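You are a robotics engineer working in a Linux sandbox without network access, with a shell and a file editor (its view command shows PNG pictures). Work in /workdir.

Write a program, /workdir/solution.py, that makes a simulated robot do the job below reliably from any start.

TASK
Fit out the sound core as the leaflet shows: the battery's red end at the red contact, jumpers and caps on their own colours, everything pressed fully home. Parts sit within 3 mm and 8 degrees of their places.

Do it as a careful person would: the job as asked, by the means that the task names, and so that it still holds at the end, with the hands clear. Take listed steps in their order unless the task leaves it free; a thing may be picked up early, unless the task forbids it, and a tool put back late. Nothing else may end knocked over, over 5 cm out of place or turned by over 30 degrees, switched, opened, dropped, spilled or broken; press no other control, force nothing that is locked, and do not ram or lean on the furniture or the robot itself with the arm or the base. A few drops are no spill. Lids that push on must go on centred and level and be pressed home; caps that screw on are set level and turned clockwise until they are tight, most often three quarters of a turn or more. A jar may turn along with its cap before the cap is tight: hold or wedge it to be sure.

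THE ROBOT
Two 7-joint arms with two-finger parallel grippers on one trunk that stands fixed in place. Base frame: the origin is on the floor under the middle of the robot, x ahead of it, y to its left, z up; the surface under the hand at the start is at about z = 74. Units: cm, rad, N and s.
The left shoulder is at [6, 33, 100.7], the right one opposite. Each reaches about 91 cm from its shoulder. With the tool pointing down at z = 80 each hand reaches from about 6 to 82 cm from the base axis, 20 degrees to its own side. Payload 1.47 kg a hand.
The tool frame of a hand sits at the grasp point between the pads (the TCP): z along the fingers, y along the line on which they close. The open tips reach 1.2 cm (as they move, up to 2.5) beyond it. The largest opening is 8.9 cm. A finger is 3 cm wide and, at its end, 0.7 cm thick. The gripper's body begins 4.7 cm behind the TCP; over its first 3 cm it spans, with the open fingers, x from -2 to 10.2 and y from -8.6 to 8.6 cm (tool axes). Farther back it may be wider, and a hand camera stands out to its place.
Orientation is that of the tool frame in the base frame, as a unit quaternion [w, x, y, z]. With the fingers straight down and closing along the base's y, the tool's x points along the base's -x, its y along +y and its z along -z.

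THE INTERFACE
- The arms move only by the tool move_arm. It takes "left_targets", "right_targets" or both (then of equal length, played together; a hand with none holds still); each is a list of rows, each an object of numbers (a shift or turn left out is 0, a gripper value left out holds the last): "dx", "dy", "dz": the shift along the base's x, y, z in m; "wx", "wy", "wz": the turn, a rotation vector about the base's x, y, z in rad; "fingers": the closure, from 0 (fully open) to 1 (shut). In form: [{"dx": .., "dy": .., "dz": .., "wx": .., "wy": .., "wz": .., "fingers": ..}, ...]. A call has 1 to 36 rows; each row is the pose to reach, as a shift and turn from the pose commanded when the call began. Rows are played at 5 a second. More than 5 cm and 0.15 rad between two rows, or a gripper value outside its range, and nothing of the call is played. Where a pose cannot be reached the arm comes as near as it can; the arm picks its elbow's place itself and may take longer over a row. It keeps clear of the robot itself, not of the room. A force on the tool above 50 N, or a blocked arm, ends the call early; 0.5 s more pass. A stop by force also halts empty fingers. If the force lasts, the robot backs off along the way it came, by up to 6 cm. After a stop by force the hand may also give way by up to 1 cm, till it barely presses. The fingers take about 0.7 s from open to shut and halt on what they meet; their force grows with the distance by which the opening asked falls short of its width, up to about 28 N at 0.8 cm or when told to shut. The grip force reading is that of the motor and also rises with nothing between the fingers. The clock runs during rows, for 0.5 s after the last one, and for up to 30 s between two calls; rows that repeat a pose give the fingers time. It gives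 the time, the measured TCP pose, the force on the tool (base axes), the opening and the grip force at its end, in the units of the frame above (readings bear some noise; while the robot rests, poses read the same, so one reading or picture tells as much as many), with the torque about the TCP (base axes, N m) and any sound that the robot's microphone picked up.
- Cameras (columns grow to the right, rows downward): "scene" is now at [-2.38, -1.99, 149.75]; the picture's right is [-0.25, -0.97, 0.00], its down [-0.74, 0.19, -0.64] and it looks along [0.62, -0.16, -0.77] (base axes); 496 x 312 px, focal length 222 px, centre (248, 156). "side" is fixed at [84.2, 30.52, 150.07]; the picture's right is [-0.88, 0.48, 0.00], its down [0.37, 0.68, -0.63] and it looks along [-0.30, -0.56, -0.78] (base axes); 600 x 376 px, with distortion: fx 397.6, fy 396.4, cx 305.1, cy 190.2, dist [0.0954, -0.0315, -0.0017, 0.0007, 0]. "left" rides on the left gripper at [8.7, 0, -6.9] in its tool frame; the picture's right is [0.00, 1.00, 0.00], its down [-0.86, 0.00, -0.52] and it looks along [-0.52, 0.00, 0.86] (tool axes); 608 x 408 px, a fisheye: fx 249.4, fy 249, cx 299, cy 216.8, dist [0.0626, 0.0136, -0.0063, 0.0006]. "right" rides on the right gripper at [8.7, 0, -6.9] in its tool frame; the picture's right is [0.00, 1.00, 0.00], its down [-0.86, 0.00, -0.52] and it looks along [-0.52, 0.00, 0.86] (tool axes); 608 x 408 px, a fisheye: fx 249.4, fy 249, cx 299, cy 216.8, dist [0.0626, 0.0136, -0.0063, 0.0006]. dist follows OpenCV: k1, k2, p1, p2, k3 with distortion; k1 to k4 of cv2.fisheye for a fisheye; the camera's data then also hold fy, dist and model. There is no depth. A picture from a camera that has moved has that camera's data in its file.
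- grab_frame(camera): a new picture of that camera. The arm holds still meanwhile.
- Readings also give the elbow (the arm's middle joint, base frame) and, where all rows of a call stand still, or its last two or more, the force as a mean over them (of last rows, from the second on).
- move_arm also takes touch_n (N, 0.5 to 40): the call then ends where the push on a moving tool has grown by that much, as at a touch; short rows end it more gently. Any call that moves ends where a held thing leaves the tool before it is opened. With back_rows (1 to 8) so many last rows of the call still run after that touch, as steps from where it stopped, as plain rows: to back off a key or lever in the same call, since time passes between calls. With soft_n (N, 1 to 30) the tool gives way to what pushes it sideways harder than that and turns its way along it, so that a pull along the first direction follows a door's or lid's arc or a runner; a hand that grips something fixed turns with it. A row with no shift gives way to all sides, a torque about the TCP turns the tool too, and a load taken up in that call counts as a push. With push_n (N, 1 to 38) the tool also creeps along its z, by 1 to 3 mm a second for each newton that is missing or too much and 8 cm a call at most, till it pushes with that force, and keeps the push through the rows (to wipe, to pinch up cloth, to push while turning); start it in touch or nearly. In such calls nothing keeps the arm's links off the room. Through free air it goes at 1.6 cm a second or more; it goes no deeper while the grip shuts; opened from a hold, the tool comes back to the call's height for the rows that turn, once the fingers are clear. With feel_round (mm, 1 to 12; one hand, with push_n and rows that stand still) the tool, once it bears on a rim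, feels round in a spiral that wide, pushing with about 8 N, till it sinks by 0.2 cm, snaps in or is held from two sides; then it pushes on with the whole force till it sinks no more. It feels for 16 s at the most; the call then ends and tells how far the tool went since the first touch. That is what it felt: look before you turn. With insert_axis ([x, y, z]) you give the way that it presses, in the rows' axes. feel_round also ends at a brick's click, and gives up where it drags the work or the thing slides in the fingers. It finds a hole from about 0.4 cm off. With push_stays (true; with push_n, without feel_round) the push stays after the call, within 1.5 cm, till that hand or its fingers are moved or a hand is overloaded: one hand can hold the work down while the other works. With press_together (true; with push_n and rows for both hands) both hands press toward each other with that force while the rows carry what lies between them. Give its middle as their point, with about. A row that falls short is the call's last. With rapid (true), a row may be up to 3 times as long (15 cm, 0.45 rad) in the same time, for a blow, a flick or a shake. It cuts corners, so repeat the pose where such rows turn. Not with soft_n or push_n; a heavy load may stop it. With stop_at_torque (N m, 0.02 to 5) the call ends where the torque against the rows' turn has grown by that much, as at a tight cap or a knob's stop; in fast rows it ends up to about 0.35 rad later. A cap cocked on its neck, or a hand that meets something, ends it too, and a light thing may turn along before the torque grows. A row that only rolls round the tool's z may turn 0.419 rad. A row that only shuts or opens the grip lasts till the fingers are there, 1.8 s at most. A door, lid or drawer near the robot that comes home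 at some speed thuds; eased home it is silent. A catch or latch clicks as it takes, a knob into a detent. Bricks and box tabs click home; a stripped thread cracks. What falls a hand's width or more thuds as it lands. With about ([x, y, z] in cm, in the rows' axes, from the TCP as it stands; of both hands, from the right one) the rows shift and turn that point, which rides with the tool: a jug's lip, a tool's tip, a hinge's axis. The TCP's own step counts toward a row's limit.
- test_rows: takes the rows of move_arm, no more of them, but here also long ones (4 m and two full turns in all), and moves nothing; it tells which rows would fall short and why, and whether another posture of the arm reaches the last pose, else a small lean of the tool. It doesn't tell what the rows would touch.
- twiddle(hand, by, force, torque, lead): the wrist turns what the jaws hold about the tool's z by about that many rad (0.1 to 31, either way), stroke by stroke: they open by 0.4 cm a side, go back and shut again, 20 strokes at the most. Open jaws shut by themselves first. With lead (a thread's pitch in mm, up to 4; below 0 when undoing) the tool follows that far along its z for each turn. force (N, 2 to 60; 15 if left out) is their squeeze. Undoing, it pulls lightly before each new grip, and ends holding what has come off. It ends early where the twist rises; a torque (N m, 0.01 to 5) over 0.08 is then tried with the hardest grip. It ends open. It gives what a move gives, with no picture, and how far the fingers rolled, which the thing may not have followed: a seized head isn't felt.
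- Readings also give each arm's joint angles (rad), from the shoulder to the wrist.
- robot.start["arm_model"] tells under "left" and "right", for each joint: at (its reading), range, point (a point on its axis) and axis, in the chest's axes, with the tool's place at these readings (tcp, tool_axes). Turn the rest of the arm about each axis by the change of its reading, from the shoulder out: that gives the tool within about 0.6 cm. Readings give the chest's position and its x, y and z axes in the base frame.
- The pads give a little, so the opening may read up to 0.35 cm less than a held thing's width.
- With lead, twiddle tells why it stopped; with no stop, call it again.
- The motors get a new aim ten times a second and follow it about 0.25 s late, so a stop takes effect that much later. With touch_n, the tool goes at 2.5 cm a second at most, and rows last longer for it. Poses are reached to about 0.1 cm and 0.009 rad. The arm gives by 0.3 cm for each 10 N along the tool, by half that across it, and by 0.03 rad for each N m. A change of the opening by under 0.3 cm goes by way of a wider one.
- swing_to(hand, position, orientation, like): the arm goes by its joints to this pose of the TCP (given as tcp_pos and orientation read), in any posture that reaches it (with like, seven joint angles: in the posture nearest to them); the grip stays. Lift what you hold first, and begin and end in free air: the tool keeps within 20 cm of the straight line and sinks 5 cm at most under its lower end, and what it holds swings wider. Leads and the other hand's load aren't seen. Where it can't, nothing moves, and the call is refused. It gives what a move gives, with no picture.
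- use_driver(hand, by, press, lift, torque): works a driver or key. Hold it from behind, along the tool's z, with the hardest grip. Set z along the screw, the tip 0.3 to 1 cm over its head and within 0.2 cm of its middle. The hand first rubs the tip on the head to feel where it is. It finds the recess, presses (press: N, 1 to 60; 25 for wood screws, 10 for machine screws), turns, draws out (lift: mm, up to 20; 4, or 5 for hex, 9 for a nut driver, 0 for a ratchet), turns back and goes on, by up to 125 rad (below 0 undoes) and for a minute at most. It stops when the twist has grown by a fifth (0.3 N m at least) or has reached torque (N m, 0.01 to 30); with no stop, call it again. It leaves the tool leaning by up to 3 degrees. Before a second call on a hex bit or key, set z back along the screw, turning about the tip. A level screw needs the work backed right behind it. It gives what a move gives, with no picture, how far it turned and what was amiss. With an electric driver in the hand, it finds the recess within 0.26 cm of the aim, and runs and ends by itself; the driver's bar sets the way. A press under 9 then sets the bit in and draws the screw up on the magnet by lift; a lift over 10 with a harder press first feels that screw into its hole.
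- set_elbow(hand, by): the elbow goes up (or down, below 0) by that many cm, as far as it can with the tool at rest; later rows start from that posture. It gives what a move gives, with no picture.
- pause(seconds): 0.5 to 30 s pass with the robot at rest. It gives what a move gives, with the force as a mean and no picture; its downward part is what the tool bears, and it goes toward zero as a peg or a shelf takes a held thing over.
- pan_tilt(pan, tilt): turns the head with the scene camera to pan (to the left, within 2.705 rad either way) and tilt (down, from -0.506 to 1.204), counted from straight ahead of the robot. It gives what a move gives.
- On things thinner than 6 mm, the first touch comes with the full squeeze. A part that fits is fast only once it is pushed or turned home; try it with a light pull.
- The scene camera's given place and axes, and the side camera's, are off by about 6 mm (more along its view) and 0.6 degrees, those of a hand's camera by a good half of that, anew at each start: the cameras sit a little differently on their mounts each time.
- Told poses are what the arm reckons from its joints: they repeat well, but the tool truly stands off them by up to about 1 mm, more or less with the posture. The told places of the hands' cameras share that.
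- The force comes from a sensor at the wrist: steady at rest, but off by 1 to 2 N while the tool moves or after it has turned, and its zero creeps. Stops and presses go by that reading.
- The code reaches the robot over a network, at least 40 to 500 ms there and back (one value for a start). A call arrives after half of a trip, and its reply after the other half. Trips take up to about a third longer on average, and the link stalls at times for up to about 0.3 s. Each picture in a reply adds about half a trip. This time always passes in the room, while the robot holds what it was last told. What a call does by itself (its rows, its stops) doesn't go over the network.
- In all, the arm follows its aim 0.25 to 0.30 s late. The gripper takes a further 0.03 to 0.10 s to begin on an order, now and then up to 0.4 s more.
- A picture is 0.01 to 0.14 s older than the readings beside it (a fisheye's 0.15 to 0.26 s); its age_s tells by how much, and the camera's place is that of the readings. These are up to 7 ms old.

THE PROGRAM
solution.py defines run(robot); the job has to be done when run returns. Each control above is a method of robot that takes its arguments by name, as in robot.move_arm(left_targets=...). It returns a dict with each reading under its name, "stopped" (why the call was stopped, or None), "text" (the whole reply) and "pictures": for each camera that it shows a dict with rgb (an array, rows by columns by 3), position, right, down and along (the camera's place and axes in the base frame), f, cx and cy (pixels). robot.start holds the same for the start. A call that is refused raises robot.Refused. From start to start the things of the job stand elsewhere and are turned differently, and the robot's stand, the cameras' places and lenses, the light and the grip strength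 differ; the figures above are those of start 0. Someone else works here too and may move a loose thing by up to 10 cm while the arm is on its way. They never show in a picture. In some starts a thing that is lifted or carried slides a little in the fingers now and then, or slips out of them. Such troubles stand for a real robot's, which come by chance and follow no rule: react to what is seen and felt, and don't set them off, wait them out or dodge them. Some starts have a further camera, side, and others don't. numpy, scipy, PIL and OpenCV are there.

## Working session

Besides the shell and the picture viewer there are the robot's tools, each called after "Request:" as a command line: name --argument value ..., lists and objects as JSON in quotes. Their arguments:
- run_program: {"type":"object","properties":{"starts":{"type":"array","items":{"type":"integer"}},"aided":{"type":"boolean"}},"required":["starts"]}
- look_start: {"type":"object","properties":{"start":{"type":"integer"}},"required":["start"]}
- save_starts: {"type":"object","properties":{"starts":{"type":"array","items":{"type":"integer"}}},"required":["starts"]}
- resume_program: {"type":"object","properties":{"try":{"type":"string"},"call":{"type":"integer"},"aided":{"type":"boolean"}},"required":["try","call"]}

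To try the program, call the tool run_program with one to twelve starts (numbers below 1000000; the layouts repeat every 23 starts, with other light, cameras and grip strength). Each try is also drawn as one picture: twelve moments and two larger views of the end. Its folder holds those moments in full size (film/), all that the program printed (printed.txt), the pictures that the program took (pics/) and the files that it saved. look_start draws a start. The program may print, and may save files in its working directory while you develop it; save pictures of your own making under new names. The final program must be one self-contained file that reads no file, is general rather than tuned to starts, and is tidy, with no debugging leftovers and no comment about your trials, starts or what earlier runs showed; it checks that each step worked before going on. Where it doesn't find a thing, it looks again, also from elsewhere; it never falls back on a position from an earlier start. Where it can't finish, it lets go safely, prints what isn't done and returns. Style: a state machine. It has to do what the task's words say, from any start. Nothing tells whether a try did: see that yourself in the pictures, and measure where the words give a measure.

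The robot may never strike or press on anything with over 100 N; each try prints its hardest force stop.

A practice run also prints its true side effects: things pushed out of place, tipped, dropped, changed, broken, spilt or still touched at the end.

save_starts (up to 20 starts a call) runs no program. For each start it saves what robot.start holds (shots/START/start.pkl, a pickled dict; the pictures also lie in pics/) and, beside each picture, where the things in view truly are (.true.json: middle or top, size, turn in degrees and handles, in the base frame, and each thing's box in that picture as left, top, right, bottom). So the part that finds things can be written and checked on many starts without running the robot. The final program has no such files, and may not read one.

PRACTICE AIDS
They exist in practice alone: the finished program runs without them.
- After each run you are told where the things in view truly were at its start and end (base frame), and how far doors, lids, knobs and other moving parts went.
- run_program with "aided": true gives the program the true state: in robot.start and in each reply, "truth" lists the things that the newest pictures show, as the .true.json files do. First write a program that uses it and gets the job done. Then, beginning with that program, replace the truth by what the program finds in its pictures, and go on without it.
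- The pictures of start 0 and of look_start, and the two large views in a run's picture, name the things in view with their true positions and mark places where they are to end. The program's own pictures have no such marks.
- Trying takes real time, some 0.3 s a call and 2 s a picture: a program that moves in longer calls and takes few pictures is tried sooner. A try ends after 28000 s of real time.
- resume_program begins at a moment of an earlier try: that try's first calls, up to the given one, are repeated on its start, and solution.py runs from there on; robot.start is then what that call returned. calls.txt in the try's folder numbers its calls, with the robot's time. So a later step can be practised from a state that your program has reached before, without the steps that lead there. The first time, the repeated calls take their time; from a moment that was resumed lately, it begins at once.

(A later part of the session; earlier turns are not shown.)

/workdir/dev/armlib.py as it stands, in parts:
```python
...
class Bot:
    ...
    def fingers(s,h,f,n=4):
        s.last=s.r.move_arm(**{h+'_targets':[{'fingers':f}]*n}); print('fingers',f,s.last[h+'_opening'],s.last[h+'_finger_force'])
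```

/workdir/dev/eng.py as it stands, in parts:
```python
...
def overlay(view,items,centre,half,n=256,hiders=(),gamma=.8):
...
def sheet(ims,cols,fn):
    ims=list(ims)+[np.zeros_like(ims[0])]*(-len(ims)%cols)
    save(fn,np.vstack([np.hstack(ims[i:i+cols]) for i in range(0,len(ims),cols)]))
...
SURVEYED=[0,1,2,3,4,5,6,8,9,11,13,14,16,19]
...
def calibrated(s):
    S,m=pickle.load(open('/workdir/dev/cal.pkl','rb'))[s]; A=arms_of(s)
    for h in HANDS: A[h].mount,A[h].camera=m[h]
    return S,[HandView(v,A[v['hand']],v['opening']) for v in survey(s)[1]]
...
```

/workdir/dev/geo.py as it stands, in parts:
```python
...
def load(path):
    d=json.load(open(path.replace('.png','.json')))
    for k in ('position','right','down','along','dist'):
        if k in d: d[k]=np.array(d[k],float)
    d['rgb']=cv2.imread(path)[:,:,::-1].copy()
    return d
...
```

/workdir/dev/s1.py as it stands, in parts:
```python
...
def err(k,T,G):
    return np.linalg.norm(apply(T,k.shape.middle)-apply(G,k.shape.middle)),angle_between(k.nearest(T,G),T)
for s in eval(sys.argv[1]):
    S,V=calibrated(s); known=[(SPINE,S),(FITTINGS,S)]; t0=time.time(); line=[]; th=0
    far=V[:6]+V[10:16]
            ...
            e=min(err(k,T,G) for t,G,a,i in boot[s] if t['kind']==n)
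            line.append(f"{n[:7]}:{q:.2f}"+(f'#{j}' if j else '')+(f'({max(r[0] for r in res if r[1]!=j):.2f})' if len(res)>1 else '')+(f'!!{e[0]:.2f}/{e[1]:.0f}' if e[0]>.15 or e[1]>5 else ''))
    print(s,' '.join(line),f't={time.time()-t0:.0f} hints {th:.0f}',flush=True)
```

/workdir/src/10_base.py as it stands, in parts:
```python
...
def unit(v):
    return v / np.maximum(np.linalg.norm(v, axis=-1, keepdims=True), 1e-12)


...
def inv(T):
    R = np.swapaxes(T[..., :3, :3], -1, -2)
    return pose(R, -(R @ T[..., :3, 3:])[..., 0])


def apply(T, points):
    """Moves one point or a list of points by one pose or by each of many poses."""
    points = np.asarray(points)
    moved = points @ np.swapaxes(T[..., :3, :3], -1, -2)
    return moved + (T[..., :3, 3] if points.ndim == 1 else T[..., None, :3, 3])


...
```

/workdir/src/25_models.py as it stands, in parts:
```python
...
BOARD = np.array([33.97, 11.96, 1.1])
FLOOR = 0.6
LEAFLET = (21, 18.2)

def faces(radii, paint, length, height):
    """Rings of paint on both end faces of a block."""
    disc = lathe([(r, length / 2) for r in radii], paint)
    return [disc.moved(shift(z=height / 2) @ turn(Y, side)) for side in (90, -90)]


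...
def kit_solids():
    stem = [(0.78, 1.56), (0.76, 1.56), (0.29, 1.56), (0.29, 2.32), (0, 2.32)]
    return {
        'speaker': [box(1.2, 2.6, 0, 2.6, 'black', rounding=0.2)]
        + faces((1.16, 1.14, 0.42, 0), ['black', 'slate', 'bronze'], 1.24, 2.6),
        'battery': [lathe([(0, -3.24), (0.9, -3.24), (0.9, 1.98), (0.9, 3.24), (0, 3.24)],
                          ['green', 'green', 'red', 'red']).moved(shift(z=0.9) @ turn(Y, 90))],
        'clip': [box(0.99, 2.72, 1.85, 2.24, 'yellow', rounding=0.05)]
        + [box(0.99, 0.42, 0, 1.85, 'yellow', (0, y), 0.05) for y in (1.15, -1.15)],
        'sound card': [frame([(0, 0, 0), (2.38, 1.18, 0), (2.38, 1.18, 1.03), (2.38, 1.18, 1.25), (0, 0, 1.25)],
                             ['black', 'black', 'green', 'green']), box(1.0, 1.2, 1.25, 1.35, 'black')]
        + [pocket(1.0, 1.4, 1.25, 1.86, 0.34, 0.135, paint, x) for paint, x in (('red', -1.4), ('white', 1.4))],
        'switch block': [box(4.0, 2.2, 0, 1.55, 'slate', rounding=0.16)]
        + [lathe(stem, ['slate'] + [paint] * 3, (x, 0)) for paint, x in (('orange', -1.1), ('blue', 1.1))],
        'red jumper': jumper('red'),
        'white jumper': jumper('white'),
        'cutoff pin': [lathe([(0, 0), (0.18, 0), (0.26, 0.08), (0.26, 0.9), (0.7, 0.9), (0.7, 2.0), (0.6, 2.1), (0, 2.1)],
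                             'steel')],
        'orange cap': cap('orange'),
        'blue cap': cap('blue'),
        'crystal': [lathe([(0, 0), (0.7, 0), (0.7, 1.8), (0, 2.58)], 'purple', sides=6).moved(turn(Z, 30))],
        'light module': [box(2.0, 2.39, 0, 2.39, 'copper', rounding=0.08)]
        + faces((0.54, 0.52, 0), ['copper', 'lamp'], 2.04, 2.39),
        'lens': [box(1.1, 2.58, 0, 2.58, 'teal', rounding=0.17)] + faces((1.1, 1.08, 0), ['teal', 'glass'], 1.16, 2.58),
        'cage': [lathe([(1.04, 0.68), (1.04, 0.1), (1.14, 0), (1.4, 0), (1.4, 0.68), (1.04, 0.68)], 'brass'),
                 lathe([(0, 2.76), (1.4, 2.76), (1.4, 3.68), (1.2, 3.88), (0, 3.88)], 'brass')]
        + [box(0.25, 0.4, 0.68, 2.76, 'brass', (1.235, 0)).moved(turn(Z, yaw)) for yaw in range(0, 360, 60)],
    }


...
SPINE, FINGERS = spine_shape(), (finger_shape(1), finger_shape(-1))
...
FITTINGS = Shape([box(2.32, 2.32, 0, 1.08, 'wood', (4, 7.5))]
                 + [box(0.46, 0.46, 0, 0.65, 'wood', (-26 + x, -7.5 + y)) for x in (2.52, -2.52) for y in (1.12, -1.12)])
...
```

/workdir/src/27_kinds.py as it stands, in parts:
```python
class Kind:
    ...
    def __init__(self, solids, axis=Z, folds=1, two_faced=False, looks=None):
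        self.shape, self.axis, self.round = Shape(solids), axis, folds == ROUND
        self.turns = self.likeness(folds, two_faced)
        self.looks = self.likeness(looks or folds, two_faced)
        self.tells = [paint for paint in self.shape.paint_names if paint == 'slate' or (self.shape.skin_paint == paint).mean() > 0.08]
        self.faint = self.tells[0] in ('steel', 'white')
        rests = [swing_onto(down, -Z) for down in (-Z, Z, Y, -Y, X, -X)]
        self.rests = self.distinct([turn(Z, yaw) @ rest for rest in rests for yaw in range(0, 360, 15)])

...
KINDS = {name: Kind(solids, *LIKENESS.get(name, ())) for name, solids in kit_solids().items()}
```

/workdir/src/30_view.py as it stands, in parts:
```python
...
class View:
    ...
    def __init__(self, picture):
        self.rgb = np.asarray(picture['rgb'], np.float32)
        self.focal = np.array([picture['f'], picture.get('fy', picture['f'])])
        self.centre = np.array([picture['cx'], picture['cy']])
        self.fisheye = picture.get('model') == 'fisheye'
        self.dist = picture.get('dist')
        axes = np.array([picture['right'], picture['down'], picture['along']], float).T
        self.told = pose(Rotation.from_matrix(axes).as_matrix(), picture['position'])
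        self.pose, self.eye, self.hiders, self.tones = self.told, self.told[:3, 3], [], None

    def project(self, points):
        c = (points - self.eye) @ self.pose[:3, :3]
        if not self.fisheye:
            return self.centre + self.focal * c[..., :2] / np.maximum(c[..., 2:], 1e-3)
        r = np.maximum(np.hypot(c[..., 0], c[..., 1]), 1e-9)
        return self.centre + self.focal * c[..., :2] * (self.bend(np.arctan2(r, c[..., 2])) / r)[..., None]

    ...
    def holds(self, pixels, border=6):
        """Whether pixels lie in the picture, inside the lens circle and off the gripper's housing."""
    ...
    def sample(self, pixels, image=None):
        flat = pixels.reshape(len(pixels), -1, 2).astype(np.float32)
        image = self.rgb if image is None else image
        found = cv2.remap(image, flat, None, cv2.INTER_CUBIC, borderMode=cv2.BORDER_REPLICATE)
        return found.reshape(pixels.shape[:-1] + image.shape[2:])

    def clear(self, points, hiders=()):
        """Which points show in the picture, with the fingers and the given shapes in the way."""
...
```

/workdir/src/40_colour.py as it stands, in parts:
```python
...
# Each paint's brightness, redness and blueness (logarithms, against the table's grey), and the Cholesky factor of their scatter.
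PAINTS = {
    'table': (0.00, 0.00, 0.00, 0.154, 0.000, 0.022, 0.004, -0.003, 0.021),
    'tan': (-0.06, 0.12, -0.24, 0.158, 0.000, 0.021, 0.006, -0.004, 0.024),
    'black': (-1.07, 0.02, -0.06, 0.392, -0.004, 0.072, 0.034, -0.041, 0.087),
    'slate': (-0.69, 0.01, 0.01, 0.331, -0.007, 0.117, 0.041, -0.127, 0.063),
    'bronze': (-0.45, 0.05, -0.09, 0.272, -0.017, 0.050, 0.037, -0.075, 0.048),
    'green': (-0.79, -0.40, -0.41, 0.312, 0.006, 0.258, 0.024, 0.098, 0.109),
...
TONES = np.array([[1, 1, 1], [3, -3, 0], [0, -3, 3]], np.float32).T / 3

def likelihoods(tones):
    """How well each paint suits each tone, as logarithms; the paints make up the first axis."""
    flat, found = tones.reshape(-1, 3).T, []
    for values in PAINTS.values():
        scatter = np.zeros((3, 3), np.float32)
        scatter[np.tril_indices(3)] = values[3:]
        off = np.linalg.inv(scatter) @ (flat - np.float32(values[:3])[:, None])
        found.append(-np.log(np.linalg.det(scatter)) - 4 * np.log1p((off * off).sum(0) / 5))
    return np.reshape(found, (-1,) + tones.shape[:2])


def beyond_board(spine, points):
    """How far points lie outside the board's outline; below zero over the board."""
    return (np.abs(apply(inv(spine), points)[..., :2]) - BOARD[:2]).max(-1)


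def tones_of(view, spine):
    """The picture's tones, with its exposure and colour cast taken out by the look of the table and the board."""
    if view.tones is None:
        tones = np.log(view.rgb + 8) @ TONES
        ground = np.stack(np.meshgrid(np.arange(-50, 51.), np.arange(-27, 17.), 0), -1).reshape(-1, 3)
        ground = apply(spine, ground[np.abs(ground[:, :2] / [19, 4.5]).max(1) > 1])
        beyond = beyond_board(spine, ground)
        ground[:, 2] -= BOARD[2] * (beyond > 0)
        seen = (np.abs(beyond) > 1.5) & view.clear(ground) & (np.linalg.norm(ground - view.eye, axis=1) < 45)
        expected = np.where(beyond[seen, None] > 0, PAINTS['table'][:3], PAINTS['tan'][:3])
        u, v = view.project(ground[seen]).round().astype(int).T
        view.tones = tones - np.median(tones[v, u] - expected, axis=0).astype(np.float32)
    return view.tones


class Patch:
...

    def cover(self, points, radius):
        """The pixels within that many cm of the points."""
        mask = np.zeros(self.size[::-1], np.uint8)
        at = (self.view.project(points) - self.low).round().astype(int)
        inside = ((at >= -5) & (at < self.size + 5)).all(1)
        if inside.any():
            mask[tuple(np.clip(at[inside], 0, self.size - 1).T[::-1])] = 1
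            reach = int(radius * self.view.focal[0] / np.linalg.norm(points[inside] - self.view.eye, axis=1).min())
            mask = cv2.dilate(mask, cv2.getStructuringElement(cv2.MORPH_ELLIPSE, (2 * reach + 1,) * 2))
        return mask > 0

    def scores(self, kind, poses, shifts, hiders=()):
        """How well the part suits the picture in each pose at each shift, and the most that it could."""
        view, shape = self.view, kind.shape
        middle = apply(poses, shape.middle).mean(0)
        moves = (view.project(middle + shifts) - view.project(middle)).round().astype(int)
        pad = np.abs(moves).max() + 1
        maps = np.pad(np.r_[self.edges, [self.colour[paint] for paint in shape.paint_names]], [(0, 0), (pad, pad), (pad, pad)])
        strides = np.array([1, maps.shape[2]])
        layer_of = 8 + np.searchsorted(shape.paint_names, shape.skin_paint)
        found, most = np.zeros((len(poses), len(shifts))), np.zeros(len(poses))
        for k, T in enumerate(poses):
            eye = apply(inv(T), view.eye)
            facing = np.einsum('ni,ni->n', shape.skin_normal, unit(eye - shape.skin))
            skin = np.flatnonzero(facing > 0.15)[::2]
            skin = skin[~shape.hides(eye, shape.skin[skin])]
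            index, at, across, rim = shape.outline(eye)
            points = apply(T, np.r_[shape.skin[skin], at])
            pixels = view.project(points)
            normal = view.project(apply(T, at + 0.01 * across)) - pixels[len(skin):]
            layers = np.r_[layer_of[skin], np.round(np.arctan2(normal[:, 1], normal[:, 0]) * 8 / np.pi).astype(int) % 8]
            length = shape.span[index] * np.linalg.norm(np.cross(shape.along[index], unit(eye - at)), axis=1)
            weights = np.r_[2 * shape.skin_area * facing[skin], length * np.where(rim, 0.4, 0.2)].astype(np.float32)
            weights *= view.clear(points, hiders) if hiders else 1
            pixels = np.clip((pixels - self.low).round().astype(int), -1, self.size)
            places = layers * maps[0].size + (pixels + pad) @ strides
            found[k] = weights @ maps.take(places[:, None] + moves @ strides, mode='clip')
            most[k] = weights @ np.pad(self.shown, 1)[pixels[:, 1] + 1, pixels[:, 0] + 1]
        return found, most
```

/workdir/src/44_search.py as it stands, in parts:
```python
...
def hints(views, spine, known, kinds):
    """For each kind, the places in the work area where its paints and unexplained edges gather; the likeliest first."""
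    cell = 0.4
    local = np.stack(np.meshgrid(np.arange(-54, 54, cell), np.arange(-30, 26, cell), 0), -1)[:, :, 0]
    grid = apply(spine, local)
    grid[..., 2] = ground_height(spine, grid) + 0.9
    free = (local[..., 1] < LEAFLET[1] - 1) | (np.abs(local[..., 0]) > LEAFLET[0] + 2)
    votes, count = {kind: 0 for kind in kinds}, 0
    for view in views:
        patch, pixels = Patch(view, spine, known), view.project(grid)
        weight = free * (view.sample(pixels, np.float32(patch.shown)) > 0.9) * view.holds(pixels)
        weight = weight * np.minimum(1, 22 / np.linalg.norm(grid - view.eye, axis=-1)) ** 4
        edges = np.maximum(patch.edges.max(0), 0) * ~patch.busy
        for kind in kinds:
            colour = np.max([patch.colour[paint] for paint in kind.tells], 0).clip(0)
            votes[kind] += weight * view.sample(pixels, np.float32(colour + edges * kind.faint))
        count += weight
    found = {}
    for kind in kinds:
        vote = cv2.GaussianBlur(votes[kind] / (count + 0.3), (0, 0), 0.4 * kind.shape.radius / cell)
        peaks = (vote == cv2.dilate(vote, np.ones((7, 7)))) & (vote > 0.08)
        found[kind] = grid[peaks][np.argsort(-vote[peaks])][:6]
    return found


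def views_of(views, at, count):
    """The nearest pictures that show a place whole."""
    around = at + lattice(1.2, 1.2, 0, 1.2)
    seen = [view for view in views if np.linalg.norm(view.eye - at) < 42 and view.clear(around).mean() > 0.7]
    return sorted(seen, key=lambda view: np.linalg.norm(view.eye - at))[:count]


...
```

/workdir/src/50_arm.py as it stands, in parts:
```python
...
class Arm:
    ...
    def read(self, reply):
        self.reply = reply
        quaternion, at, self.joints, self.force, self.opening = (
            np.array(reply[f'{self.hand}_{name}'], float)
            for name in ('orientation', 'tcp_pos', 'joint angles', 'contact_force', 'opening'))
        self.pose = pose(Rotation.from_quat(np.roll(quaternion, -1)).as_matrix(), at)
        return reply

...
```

View /workdir/pics/a.png

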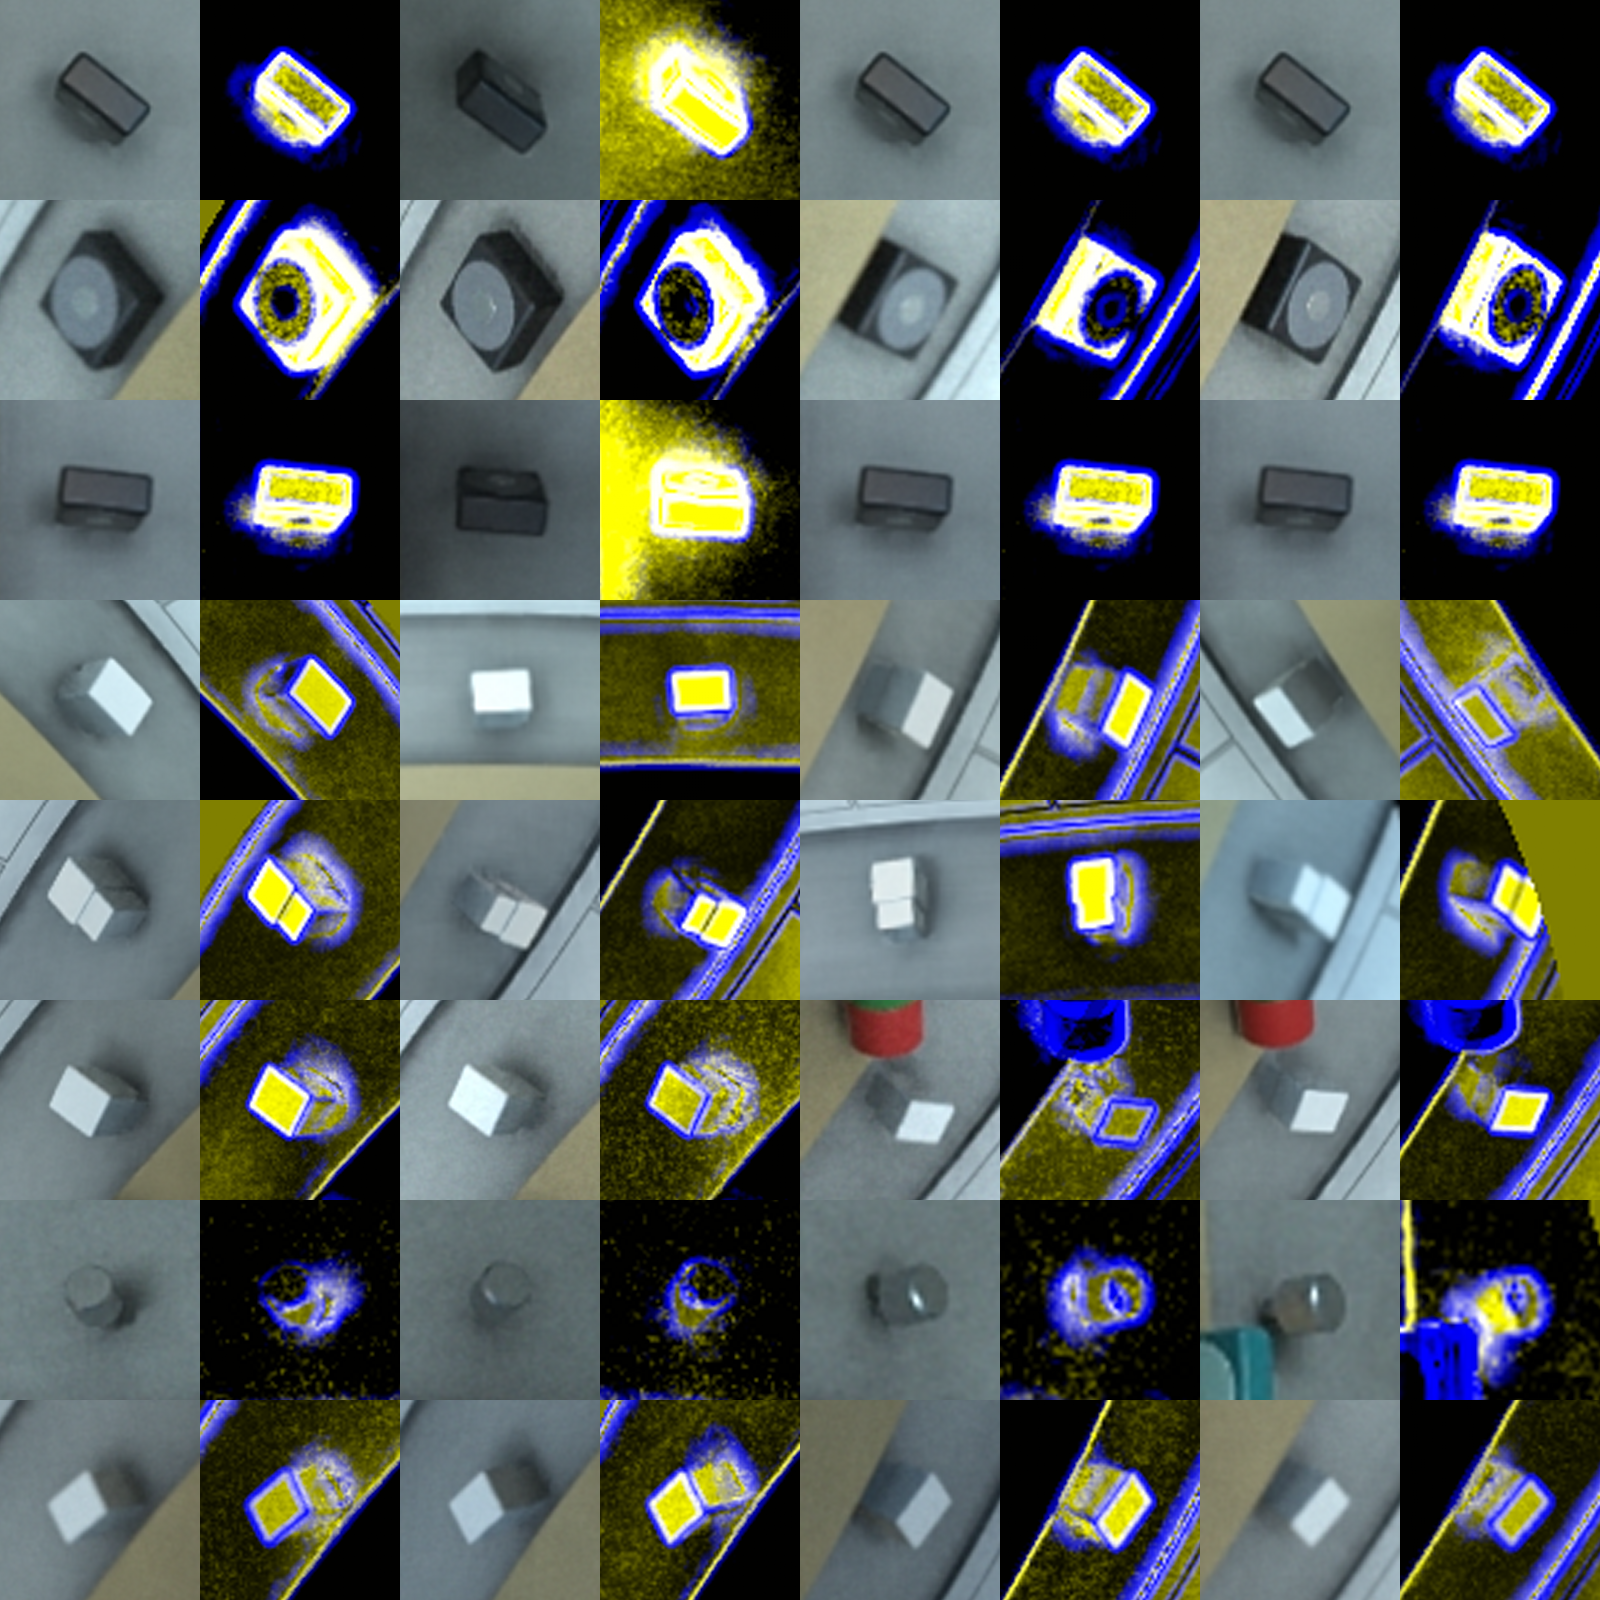

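```bash
cd /workdir; python - <<'E'
p='/workdir/src/40_colour.py'; s=open(p).read()
a=s.index("def tones_of"); b=s.index("    def cover")
s=s[:a]+'''def backdrop(view, spine, pixels):
    """What the pixels show where no part is in the way: board, table or other things; and the hand's own fingers."""
    rays = view.rays(pixels)
    top, foot = (view.eye + rays * ((spine[2, 3] - depth - view.eye[2]) / np.minimum(rays[..., 2:], -0.05))
                 for depth in (0, BOARD[2]))
    beyond = np.minimum(beyond_board(spine, top), beyond_board(spine, foot))
    rim = (beyond < 0.25) & (beyond_board(spine, top) > -0.25)
    shown, origin, stride = view.holds(pixels, 2), pixels[0, 0], pixels[0, 1, 0] - pixels[0, 0, 0]
    for shape, T in view.hiders:
        hull = cv2.convexHull(((view.project(apply(T, shape.edge)) - origin) / stride).astype(np.int32))
        shown &= cv2.dilate(cv2.fillConvexPoly(np.zeros(shown.shape, np.uint8), hull, 1), np.ones((3, 3))) == 0
    return beyond, rim, ~in_work_area(spine, foot, 0), shown


def in_work_area(spine, points, margin):
    x, y = np.moveaxis(apply(inv(spine), points), -1, 0)[:2]
    return (np.abs(x) < WALLS[0] - margin) & (y > margin - FRONT) & (y < WALLS[1] - margin) & (
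        (y < LEAFLET[1] - 0.3 - margin) | (np.abs(x) > LEAFLET[0] + 0.3 + margin))


def lighting(view, spine):
    """How exposure, shade and colour cast shift the tones over a picture, by the look of the table and the board."""
    if view.light is None:
        height, width = view.rgb.shape[:2]
        pixels = np.stack(np.meshgrid(np.arange(2, width, 4), np.arange(2, height, 4)), -1)
        beyond, rim, other, shown = backdrop(view, spine, pixels)
        off = np.log(cv2.resize(view.rgb, None, fx=0.25, fy=0.25, interpolation=cv2.INTER_AREA) + 8) @ TONES
        off -= (beyond < 0)[..., None] * np.float32(PAINTS['tan'][:3])
        usable = shown & ~rim & ~other & (beyond > 4.5 - BOARD[1])
        overall = light = np.median(off[usable], axis=0) if usable.any() else np.zeros(3)
        for tolerance, blur in ((0.6, 14), (0.3, 9), (0.15, 6)):
            weight = usable * np.exp(-(((off - light) / [tolerance, 0.07, 0.09]) ** 2).sum(-1))
            light = (cv2.GaussianBlur(off * weight[..., None], (0, 0), blur) + 0.03 * light) / (
                cv2.GaussianBlur(weight, (0, 0), blur)[..., None] + 0.03)
        view.light = np.float32(light)
    return cv2.resize(view.light, None, fx=4, fy=4)


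class Patch:
    """A piece of a picture as maps: where each paint shows other than expected, and where edges run in each direction."""

    def __init__(self, view, spine, known, points=None):
        height, width = view.rgb.shape[:2]
        corners = np.array([[0, 0], [width, height]]) if points is None else view.project(points)
        self.low = np.clip(corners.min(0) - 6, 0, [width - 8, height - 8]).astype(int)
        high = np.clip(corners.max(0) + 6, self.low + 8, [width, height]).astype(int)
        self.view, self.size = view, high - self.low
        piece = np.s_[self.low[1]:high[1], self.low[0]:high[0]]
        tones = np.log(view.rgb[piece] + 8) @ TONES - lighting(view, spine)[piece]
        beyond, rim, other, self.shown = backdrop(view, spine, np.stack(np.meshgrid(*map(np.arange, self.low, high)), -1))
        expected = {'tan': (beyond < 0.15), 'table': beyond > -0.15, 'white': other, 'black': other}
        self.busy = rim | other
        for shape, T in known:
            for paint in shape.paint_names:
                mask = self.cover(apply(T, shape.skin[shape.skin_paint == paint]), 0.3)
                expected[paint], self.busy = expected.get(paint, False) | mask, self.busy | mask
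        self.suits = dict(zip(PAINTS, likelihoods(tones)))
        usual = np.max([np.where(mask, self.suits[paint].max(0), -99) for paint, mask in expected.items()], 0)
        self.rival = np.maximum(usual, np.max([suit.max(0) for suit in self.suits.values()], 0) - 2.5)
        smooth = cv2.GaussianBlur(tones * np.float32([1, 0.8, 0.8]), (0, 0), 1.)
        dx, dy = (cv2.Sobel(smooth, cv2.CV_32F, *order, ksize=1, scale=0.5) for order in ((1, 0), (0, 1)))
        xx, xy, yy = ((a * b) @ np.ones(3, np.float32) for a, b in ((dx, dx), (dx, dy), (dy, dy)))
        angles = np.arange(8, dtype=np.float32)[:, None, None] * np.float32(np.pi / 8)
        slopes = np.sqrt(np.abs(np.cos(angles) ** 2 * xx + np.sin(2 * angles) * xy + np.sin(angles) ** 2 * yy))
        slopes = np.maximum(slopes - np.roll(slopes, 4, 0), 0) ** 2
        self.edges = self.shown * (slopes / (slopes + 0.02 ** 2) - np.where(self.busy, 0.5, 0.25).astype(np.float32))

    def colour(self, paint):
        """From -1 to 1, how much each pixel speaks for a side face and for a top face of that paint."""
        least = {'steel': [-0.15, -0.15], 'white': [-0.15, -1]}.get(paint, [-1, -1])
        return self.shown * np.clip((self.suits[paint] - self.rival) / 2.5, np.float32(least)[:, None, None], 1)

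'''+s[b:]
s=s.replace("np.r_[self.edges, [self.colour[paint] for paint in shape.paint_names]]","np.concatenate([self.edges, *map(self.colour, shape.paint_names)])")
s=s.replace("layer_of = 8 + np.searchsorted(","layer_of = 8 + 2 * np.searchsorted(")
s=s.replace("layers = np.r_[layer_of[skin], ","layers = np.r_[layer_of[skin] + (shape.skin_normal[skin] @ T[2, :3] > 0.6), ")
a=s.index("def likelihoods"); b=s.index("def beyond_board")
s=s[:a]+'''def likelihoods(tones):
    """How well each paint suits each tone, as logarithms: by paint, then for side faces and for top faces."""
    flat = np.ascontiguousarray(tones.reshape(-1, 3).T)
    for *mean, lit, a, b, c, d, e, f in PAINTS.values():
        sharpen = np.linalg.inv(np.float32([[a, 0, 0], [b, c, 0], [d, e, f]]))
        off = sharpen @ (flat - np.float32(mean)[:, None])
        distances = [((off - sharpen[:, :1] * np.float32(change)) ** 2).sum(0) for change in (-lit, 0)]
        yield (-np.float32(np.log(a * c * f)) - 4 * np.log1p(np.array(distances) / 5)).reshape(2, *tones.shape[:2])


'''+s[b:]
import re
s=re.sub(r"(    '\w+': \([-\d.]+, [-\d.]+, [-\d.]+), ",r"\1, 0.0, ",s)
s=s.replace("overall = light =","light =")
open(p,'w').write(s)
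p='/workdir/src/30_view.py'; s=open(p).read(); s=s.replace("self.tones","self.light"); open(p,'w').write(s)
p='/workdir/src/25_models.py'; s=open(p).read(); s=s.replace("LEAFLET = (21, 18.2)","LEAFLET, WALLS, FRONT = (21, 18.2), (58, 38), 31"); open(p,'w').write(s)
p='/workdir/src/44_search.py'; s=open(p).read()
s=s.replace("free = (local[..., 1] < LEAFLET[1] - 1) | (np.abs(local[..., 0]) > LEAFLET[0] + 2)","free = in_work_area(spine, grid, 0.5)")
s=s.replace("np.max([patch.colour[paint] for paint in kind.tells], 0).clip(0)","np.max([patch.colour(paint) for paint in kind.tells], (0, 1)).clip(0)")
open(p,'w').write(s)
p='/workdir/src/25_models.py'; s=open(p).read(); s=s.replace("['black', 'slate', 'bronze']","['black', 'cone', 'bronze']"); open(p,'w').write(s)
p='/workdir/src/40_colour.py'; s=open(p).read(); s=s.replace("    'bronze': (","    'cone': (-0.69, 0.01, 0.01, 0.0, 0.331, -0.007, 0.117, 0.041, -0.127, 0.063),\n    'bronze': ("); open(p,'w').write(s)
p='/workdir/src/27_kinds.py'; s=open(p).read(); s=s.replace("paint == 'slate' or ",""); open(p,'w').write(s)
E
cd dev; cat > learn.py <<'E'
from eng import *
import collections
boot=pickle.load(open('boot.pkl','rb'))
D=collections.defaultdict(list); ims=[]
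for s in SURVEYED:
    S,V=calibrated(s)
    items=[(t['kind'],KINDS[t['kind']].shape,T) for t,T,a,i in boot[s] if a>.3]+[('spine',SPINE,S),('fit',FITTINGS,S)]
    for iv,v in enumerate(V):
        tones=np.log(v.rgb+8)@TONES-lighting(v,S)
        if iv==s%12: ims.append(cv2.resize((np.exp(tones@np.linalg.inv(TONES))*130).clip(0,255).astype(np.uint8),None,fx=.66,fy=.66))
        g=np.c_[np.random.uniform(-50,50,1500),np.random.uniform(-27,17,1500),np.zeros(1500)]; g=apply(S,g[np.abs(g[:,:2]/[19,4.5]).max(1)>1]); b=beyond_board(S,g); g[:,2]-=1.1*(b>0)
        ok=(np.abs(b)>1.2)&v.clear(g,[i[1:] for i in items])&(np.linalg.norm(g-v.eye,axis=1)<35)
        c=np.c_[v.sample(v.project(g[ok]),tones),np.ones(ok.sum())]; D['bg','table'].append(c[b[ok]>0]); D['bg','tan'].append(c[b[ok]<0])
        for n,sh,T in items:
            P=apply(T,sh.skin); N=sh.skin_normal@T[:3,:3].T; f=np.einsum('ni,ni->n',N,unit(v.eye-P))
            ok=(np.random.rand(len(f))<f*(.1 if n=='spine' else .5))&(np.linalg.norm(P-v.eye,axis=1)<30)&(f>.15)
            if not ok.any(): continue
            ok[ok]=v.clear(P[ok],[i[1:] for i in items])
            if not ok.any(): continue
            c=np.c_[v.sample(v.project(P[ok]),tones),N[ok,2]]
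            for p in set(sh.skin_paint[ok]): D[n,str(p)].append(c[sh.skin_paint[ok]==p])
pickle.dump({k:np.concatenate(v) for k,v in D.items()},open('tones.pkl','wb')); sheet(ims[:12],4,'/workdir/pics/a.png')
E
cat > learn2.py <<'E'
from eng import *
def tfit(c,top,nu=5):
    m=np.median(c,0); C=np.cov(c.T); lit=0
    for _ in range(20):
        r=c-m+np.outer(~top,[lit,0,0]); d=np.einsum('ni,ij,nj->n',r,np.linalg.inv(C),r); w=(nu+3)/(nu+d)
        if min(top.sum(),(~top).sum())>20: lit=np.average(c[top,0],weights=w[top])-np.average(c[~top,0],weights=w[~top])
        cc=c+np.outer(~top,[lit,0,0]); m=w@cc/w.sum(); C=((cc-m).T*w)@(cc-m)/len(c)
    return m,lit,C
D=pickle.load(open('tones.pkl','rb'))
lines=''
for p in PAINTS:
    cs=[c for (n,q),c in D.items() if q==p]
    c=np.concatenate([x[np.random.choice(len(x),min(len(x),5000),replace=False)] for x in cs])
    m,lit,C=tfit(c[:,:3],c[:,3]>.6); C+=np.diag([.1,.018,.018])**2
    if p=='table': m*=0
    L=np.linalg.cholesky(C)[np.tril_indices(3)]
    lines+=f"    '{p}': ({', '.join(f'{x:.2f}' for x in [*m,lit])}, {', '.join(f'{x:.3f}' for x in L)}),\n".replace('-0.00,','0.00,').replace('-0.000','0.000')
s=open('/workdir/src/40_colour.py').read(); a=s.index('PAINTS = {\n')+11; b=s.index('}\n',a)
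open('/workdir/src/40_colour.py','w').write(s[:a]+lines+s[b:]); print(lines)
E
time python learn.py; python learn2.py
```

```text
    'table': (0.00, 0.00, 0.00, 0.00, 0.104, 0.000, 0.019, 0.000, 0.000, 0.019),
    'tan': (-0.06, 0.12, -0.24, 0.00, 0.105, 0.000, 0.019, 0.001, 0.000, 0.020),
    'black': (-0.68, 0.02, -0.06, 0.50, 0.334, 0.005, 0.072, 0.009, -0.047, 0.091),
    'slate': (-0.40, 0.01, 0.02, 0.44, 0.211, 0.010, 0.144, 0.003, -0.157, 0.073),
    'cone': (-0.15, 0.01, -0.03, 0.68, 0.187, -0.010, 0.050, 0.022, -0.072, 0.051),
    'bronze': (-0.02, 0.05, -0.08, 0.46, 0.139, -0.001, 0.053, 0.008, -0.081, 0.049),
    'green': (-0.62, -0.42, -0.42, 0.32, 0.259, 0.035, 0.245, 0.033, 0.097, 0.111),
    'red': (-0.53, 0.87, -0.11, 0.51, 0.245, -0.113, 0.231, 0.018, 0.039, 0.090),
    'yellow': (-0.01, 0.16, -0.86, 0.68, 0.207, -0.013, 0.036, 0.084, -0.117, 0.209),
    'white': (0.37, 0.02, -0.02, 0.62, 0.201, 0.002, 0.039, 0.011, -0.020, 0.040),
    'orange': (-0.26, 0.55, -0.62, 0.66, 0.197, -0.033, 0.084, 0.076, -0.157, 0.108),
    'blue': (-0.45, -0.33, 0.48, 0.51, 0.195, 0.050, 0.132, -0.037, -0.099, 0.058),
    'steel': (-0.06, 0.05, -0.08, 0.36, 0.228, 0.015, 0.065, 0.003, -0.081, 0.066),
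    'purple': (-0.34, 0.36, 0.60, 0.41, 0.209, -0.022, 0.093, -0.005, 0.178, 0.122),
    'copper': (-0.58, 0.60, -0.54, 0.43, 0.328, -0.105, 0.128, 0.106, -0.125, 0.124),
    'lamp': (0.13, 0.19, -0.69, 0.67, 0.208, -0.042, 0.077, 0.055, 0.006, 0.107),
    'teal': (-0.27, -0.45, -0.01, 0.30, 0.277, 0.124, 0.246, -0.007, -0.055, 0.053),
    'glass': (0.37, -0.16, -0.07, 0.69, 0.210, -0.009, 0.058, 0.023, -0.054, 0.044),
    'brass': (-0.50, 0.22, -0.57, 0.29, 0.286, -0.020, 0.064, 0.065, -0.120, 0.102),
    'grey': (0.08, 0.02, -0.02, 0.44, 0.221, 0.003, 0.026, 0.006, -0.010, 0.029),
    'wood': (0.07, 0.20, -0.29, 0.62, 0.155, -0.001, 0.024, 0.005, -0.011, 0.031),

real	0m17.784s
user	0m16.780s
sys	0m0.439s
```

View /workdir/pics/a.png

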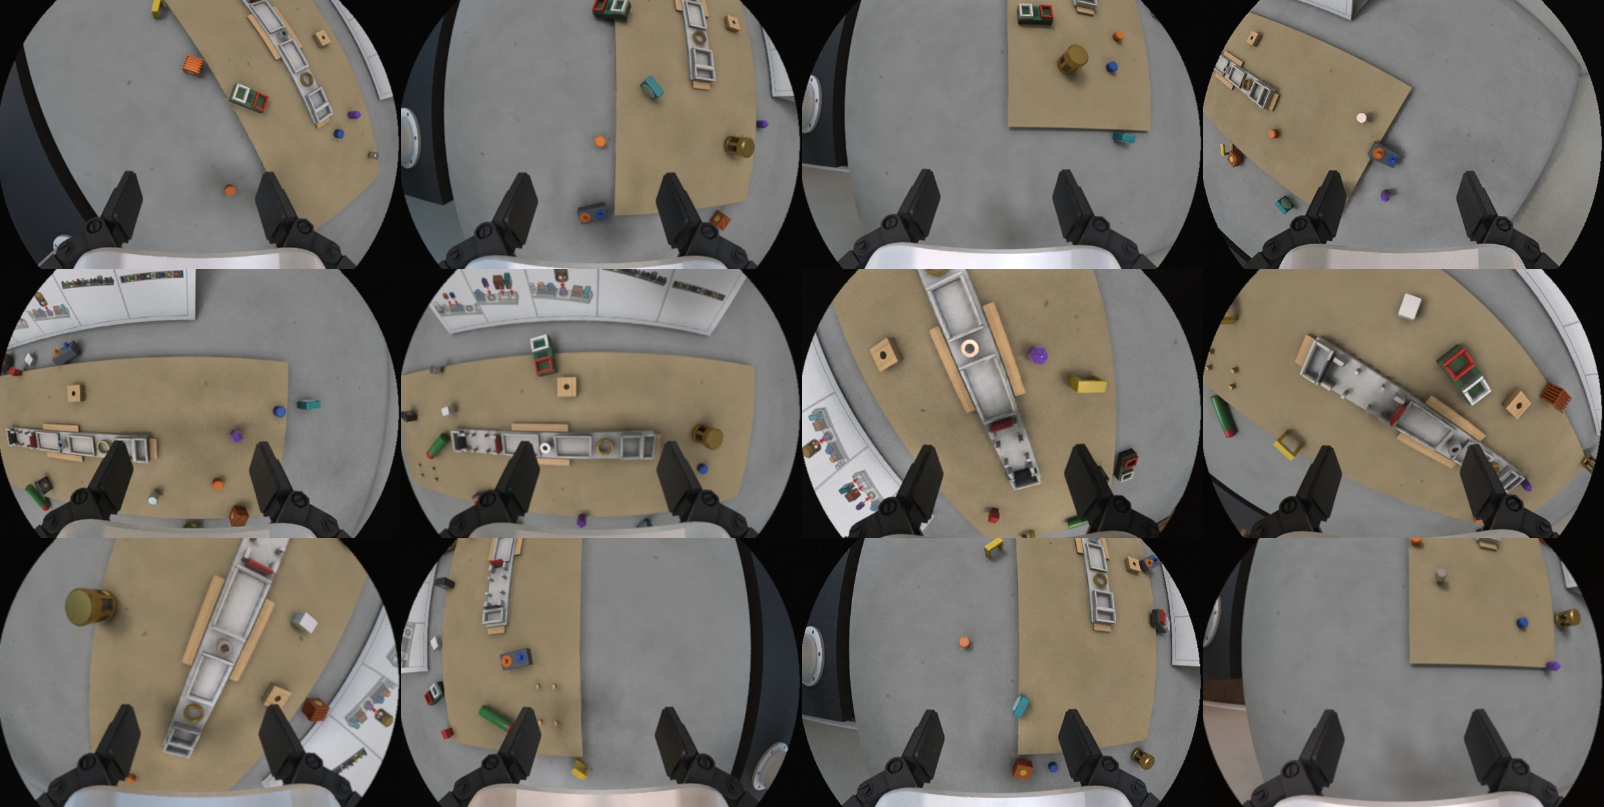

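```bash
cd /workdir/dev; export OMP_NUM_THREADS=1 OPENBLAS_NUM_THREADS=1; (python s1.py "SURVEYED[:7]" > o1.txt &  python s1.py "SURVEYED[7:]" > o2.txt; wait); cat o1.txt o2.txt
```

```text
0 battery:0.81 sound c:0.59 switch :0.50 light m:0.68 cage:0.59 lens:0.67 crystal:0.67 clip:0.58 clip:0.51#1 speaker:0.50 red jum:0.72 orange :0.75 blue ca:0.71 white j:0.56 cutoff :0.49 t=26 hints 8
1 battery:0.80 sound c:0.56#1 switch :0.42#1(-0.01) light m:0.69 cage:0.61 lens:0.68 crystal:0.69 clip:0.70 clip:0.62#1 speaker:0.52 red jum:0.65 orange :0.78 blue ca:0.71 white j:0.56 cutoff :0.46 t=32 hints 7
2 battery:0.81 sound c:0.55 switch :0.45 light m:0.65 cage:0.67 lens:0.60 crystal:0.67 clip:0.71 clip:0.69#1 speaker:0.52 red jum:0.74 orange :0.78 blue ca:0.73 white j:0.46 cutoff :0.47 t=24 hints 8
3 battery:0.83 sound c:0.48 switch :0.47 light m:0.49 cage:0.70 lens:0.68 crystal:0.66 clip:0.47 clip:0.67#1 speaker:0.53!!0.11/6 red jum:0.73 orange :0.75!!0.05/11 blue ca:0.73 white j:0.50 cutoff :0.37#1(0.16) t=33 hints 8
4 battery:0.78 sound c:0.55#1 switch :0.37(-0.02)!!0.55/27 light m:0.57 cage:0.53 lens:0.70 crystal:0.68 clip:0.66 clip:0.68#1 speaker:0.58 red jum:0.72 orange :0.77 blue ca:0.75 white j:0.53 cutoff :0.44(0.30) t=46 hints 8
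5 battery:0.78 sound c:0.51#1 switch :0.50 light m:0.63 cage:0.65 lens:0.63 crystal:0.64 clip:0.62 clip:0.63#1 speaker:0.53 red jum:0.68 orange :0.76 blue ca:0.70 white j:0.64 cutoff :0.38#2(0.20) t=29 hints 8
6 battery:0.75 sound c:0.47#1 switch :0.40(0.02) light m:0.69 cage:0.50 lens:0.68 crystal:0.67 clip:0.67 clip:0.69#1 speaker:0.55 red jum:0.69 orange :0.76 blue ca:0.75 white j:0.43(0.06)!!0.07/6 cutoff :0.42(0.24) t=55 hints 9
8 battery:0.78 sound c:0.57#1 switch :0.50 light m:0.69 cage:0.62 lens:0.67 crystal:0.64 clip:0.64 clip:0.69#1 speaker:0.59 red jum:0.63!!0.07/179 orange :0.76 blue ca:0.64 white j:0.67 cutoff :0.37(0.32) t=28 hints 8
9 battery:0.83 sound c:0.61#1 switch :0.53#2(0.10) light m:0.72 cage:0.54 lens:0.67 crystal:0.72 clip:0.65 clip:0.65#1 speaker:0.44(-0.06) red jum:0.76 orange :0.76 blue ca:0.73 white j:0.66 cutoff :0.50 t=35 hints 7
11 battery:0.82 sound c:0.51#1 switch :0.51 light m:0.62 cage:0.56 lens:0.69 crystal:0.70 clip:0.66 clip:0.52#1 speaker:0.46 red jum:0.67 orange :0.72 blue ca:0.71!!0.07/7 white j:0.52 cutoff :0.29#3(0.18)!!12.43/86 t=35 hints 9
13 battery:0.79 sound c:0.51 switch :0.51 light m:0.60 cage:0.62 lens:0.65 crystal:0.64 clip:0.61 clip:0.65#1 speaker:0.29(-0.12) red jum:0.70 orange :0.75 blue ca:0.76 white j:0.65 cutoff :0.50 t=38 hints 9
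14 battery:0.78 sound c:0.54#1 switch :0.51 light m:0.74 cage:0.59 lens:0.65 crystal:0.62 clip:0.62 clip:0.66#1 speaker:0.64 red jum:0.63 orange :0.72 blue ca:0.69 white j:0.34#2(0.33)!!14.88/81 cutoff :0.48 t=32 hints 7
16 battery:0.67 sound c:0.57 switch :0.14#2(0.14)!!31.77/152 light m:0.70 cage:-0.10#1!!35.26/134 lens:0.67 crystal:0.69 clip:0.68#1 clip:NONE speaker:0.52 red jum:0.72 orange :0.78 blue ca:0.58 white j:0.61 cutoff :0.42(0.23) t=43 hints 8
19 battery:0.73 sound c:0.50 switch :0.44(0.03) light m:0.71 cage:0.61 lens:0.62 crystal:0.57!!0.27/7 clip:0.57 clip:0.63#1 speaker:0.52 red jum:0.70 orange :0.68 blue ca:0.69 white j:0.40(0.19) cutoff :0.35(0.10)!!0.22/1 t=51 hints 7
```

```bash
cd /workdir/dev; python - <<'E'
s=open('s1.py').read()
s=s.replace("for s in eval(sys.argv[1]):","ims=[]\nfor s in eval(sys.argv[1]):")
s=s.replace("            line.append(f\"{n[:7]}:{q","""            if e[0]>.2 or e[1]>8:
                G=min([G for t,G,a,i in boot[s] if t['kind']==n],key=lambda G:err(k,T,G))
                for U in (T,G):
                    c=apply(U,k.shape.middle); vs=views_of(V,c,4); ims+=[overlay(v,[(k.shape,U)],c,k.shape.radius+1.2,200) for v in (vs*4)[:4]]
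                print('  ',s,n,'found',apply(inv(S)@T,k.shape.middle),'true',apply(inv(S)@G,k.shape.middle))
            line.append(f\"{n[:7]}:{q""")
s+="if ims: sheet(ims,8,f'/workdir/pics/{sys.argv[2]}.png')\n"
open('s1.py','w').write(s)
E
export OMP_NUM_THREADS=1 OPENBLAS_NUM_THREADS=1; (python s1.py "[4,8,11,3]" a > o1.txt &  python s1.py "[14,16,19]" b > o2.txt; wait); grep found o1.txt o2.txt; python -c "
import cv2,numpy as np
cv2.imwrite('/workdir/pics/a.png',np.vstack([cv2.imread('/workdir/pics/%s.png'%n) for n in 'ab']))"
```

```text
o1.txt:   4 switch block found [ 1.464 13.75  -0.042] true [ 1.346 13.871  0.483]
o1.txt:   8 red jumper found [-23.546   7.923   0.977] true [-23.483   7.893   0.966]
o1.txt:   11 cutoff pin found [22.677 25.564 -0.465] true [29.904 15.459 -0.081]
o1.txt:   3 orange cap found [18.18  -4.386  0.616] true [18.227 -4.399  0.611]
o2.txt:   14 white jumper found [-24.132  25.394   0.265] true [-13.06   15.47   -0.244]
o2.txt:   16 switch block found [ 35.688 -13.6     0.296] true [9.98  5.056 1.054]
o2.txt:   16 cage found [ 1.488 -6.955  1.083] true [ 35.93  -14.442   0.266]
o2.txt:   19 crystal found [ -6.527 -16.266   0.211] true [ -6.46 -16.05   0.35]
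o2.txt:   19 cutoff pin found [ -7.836 -15.214  -0.032] true [ -7.726 -15.022  -0.   ]
```

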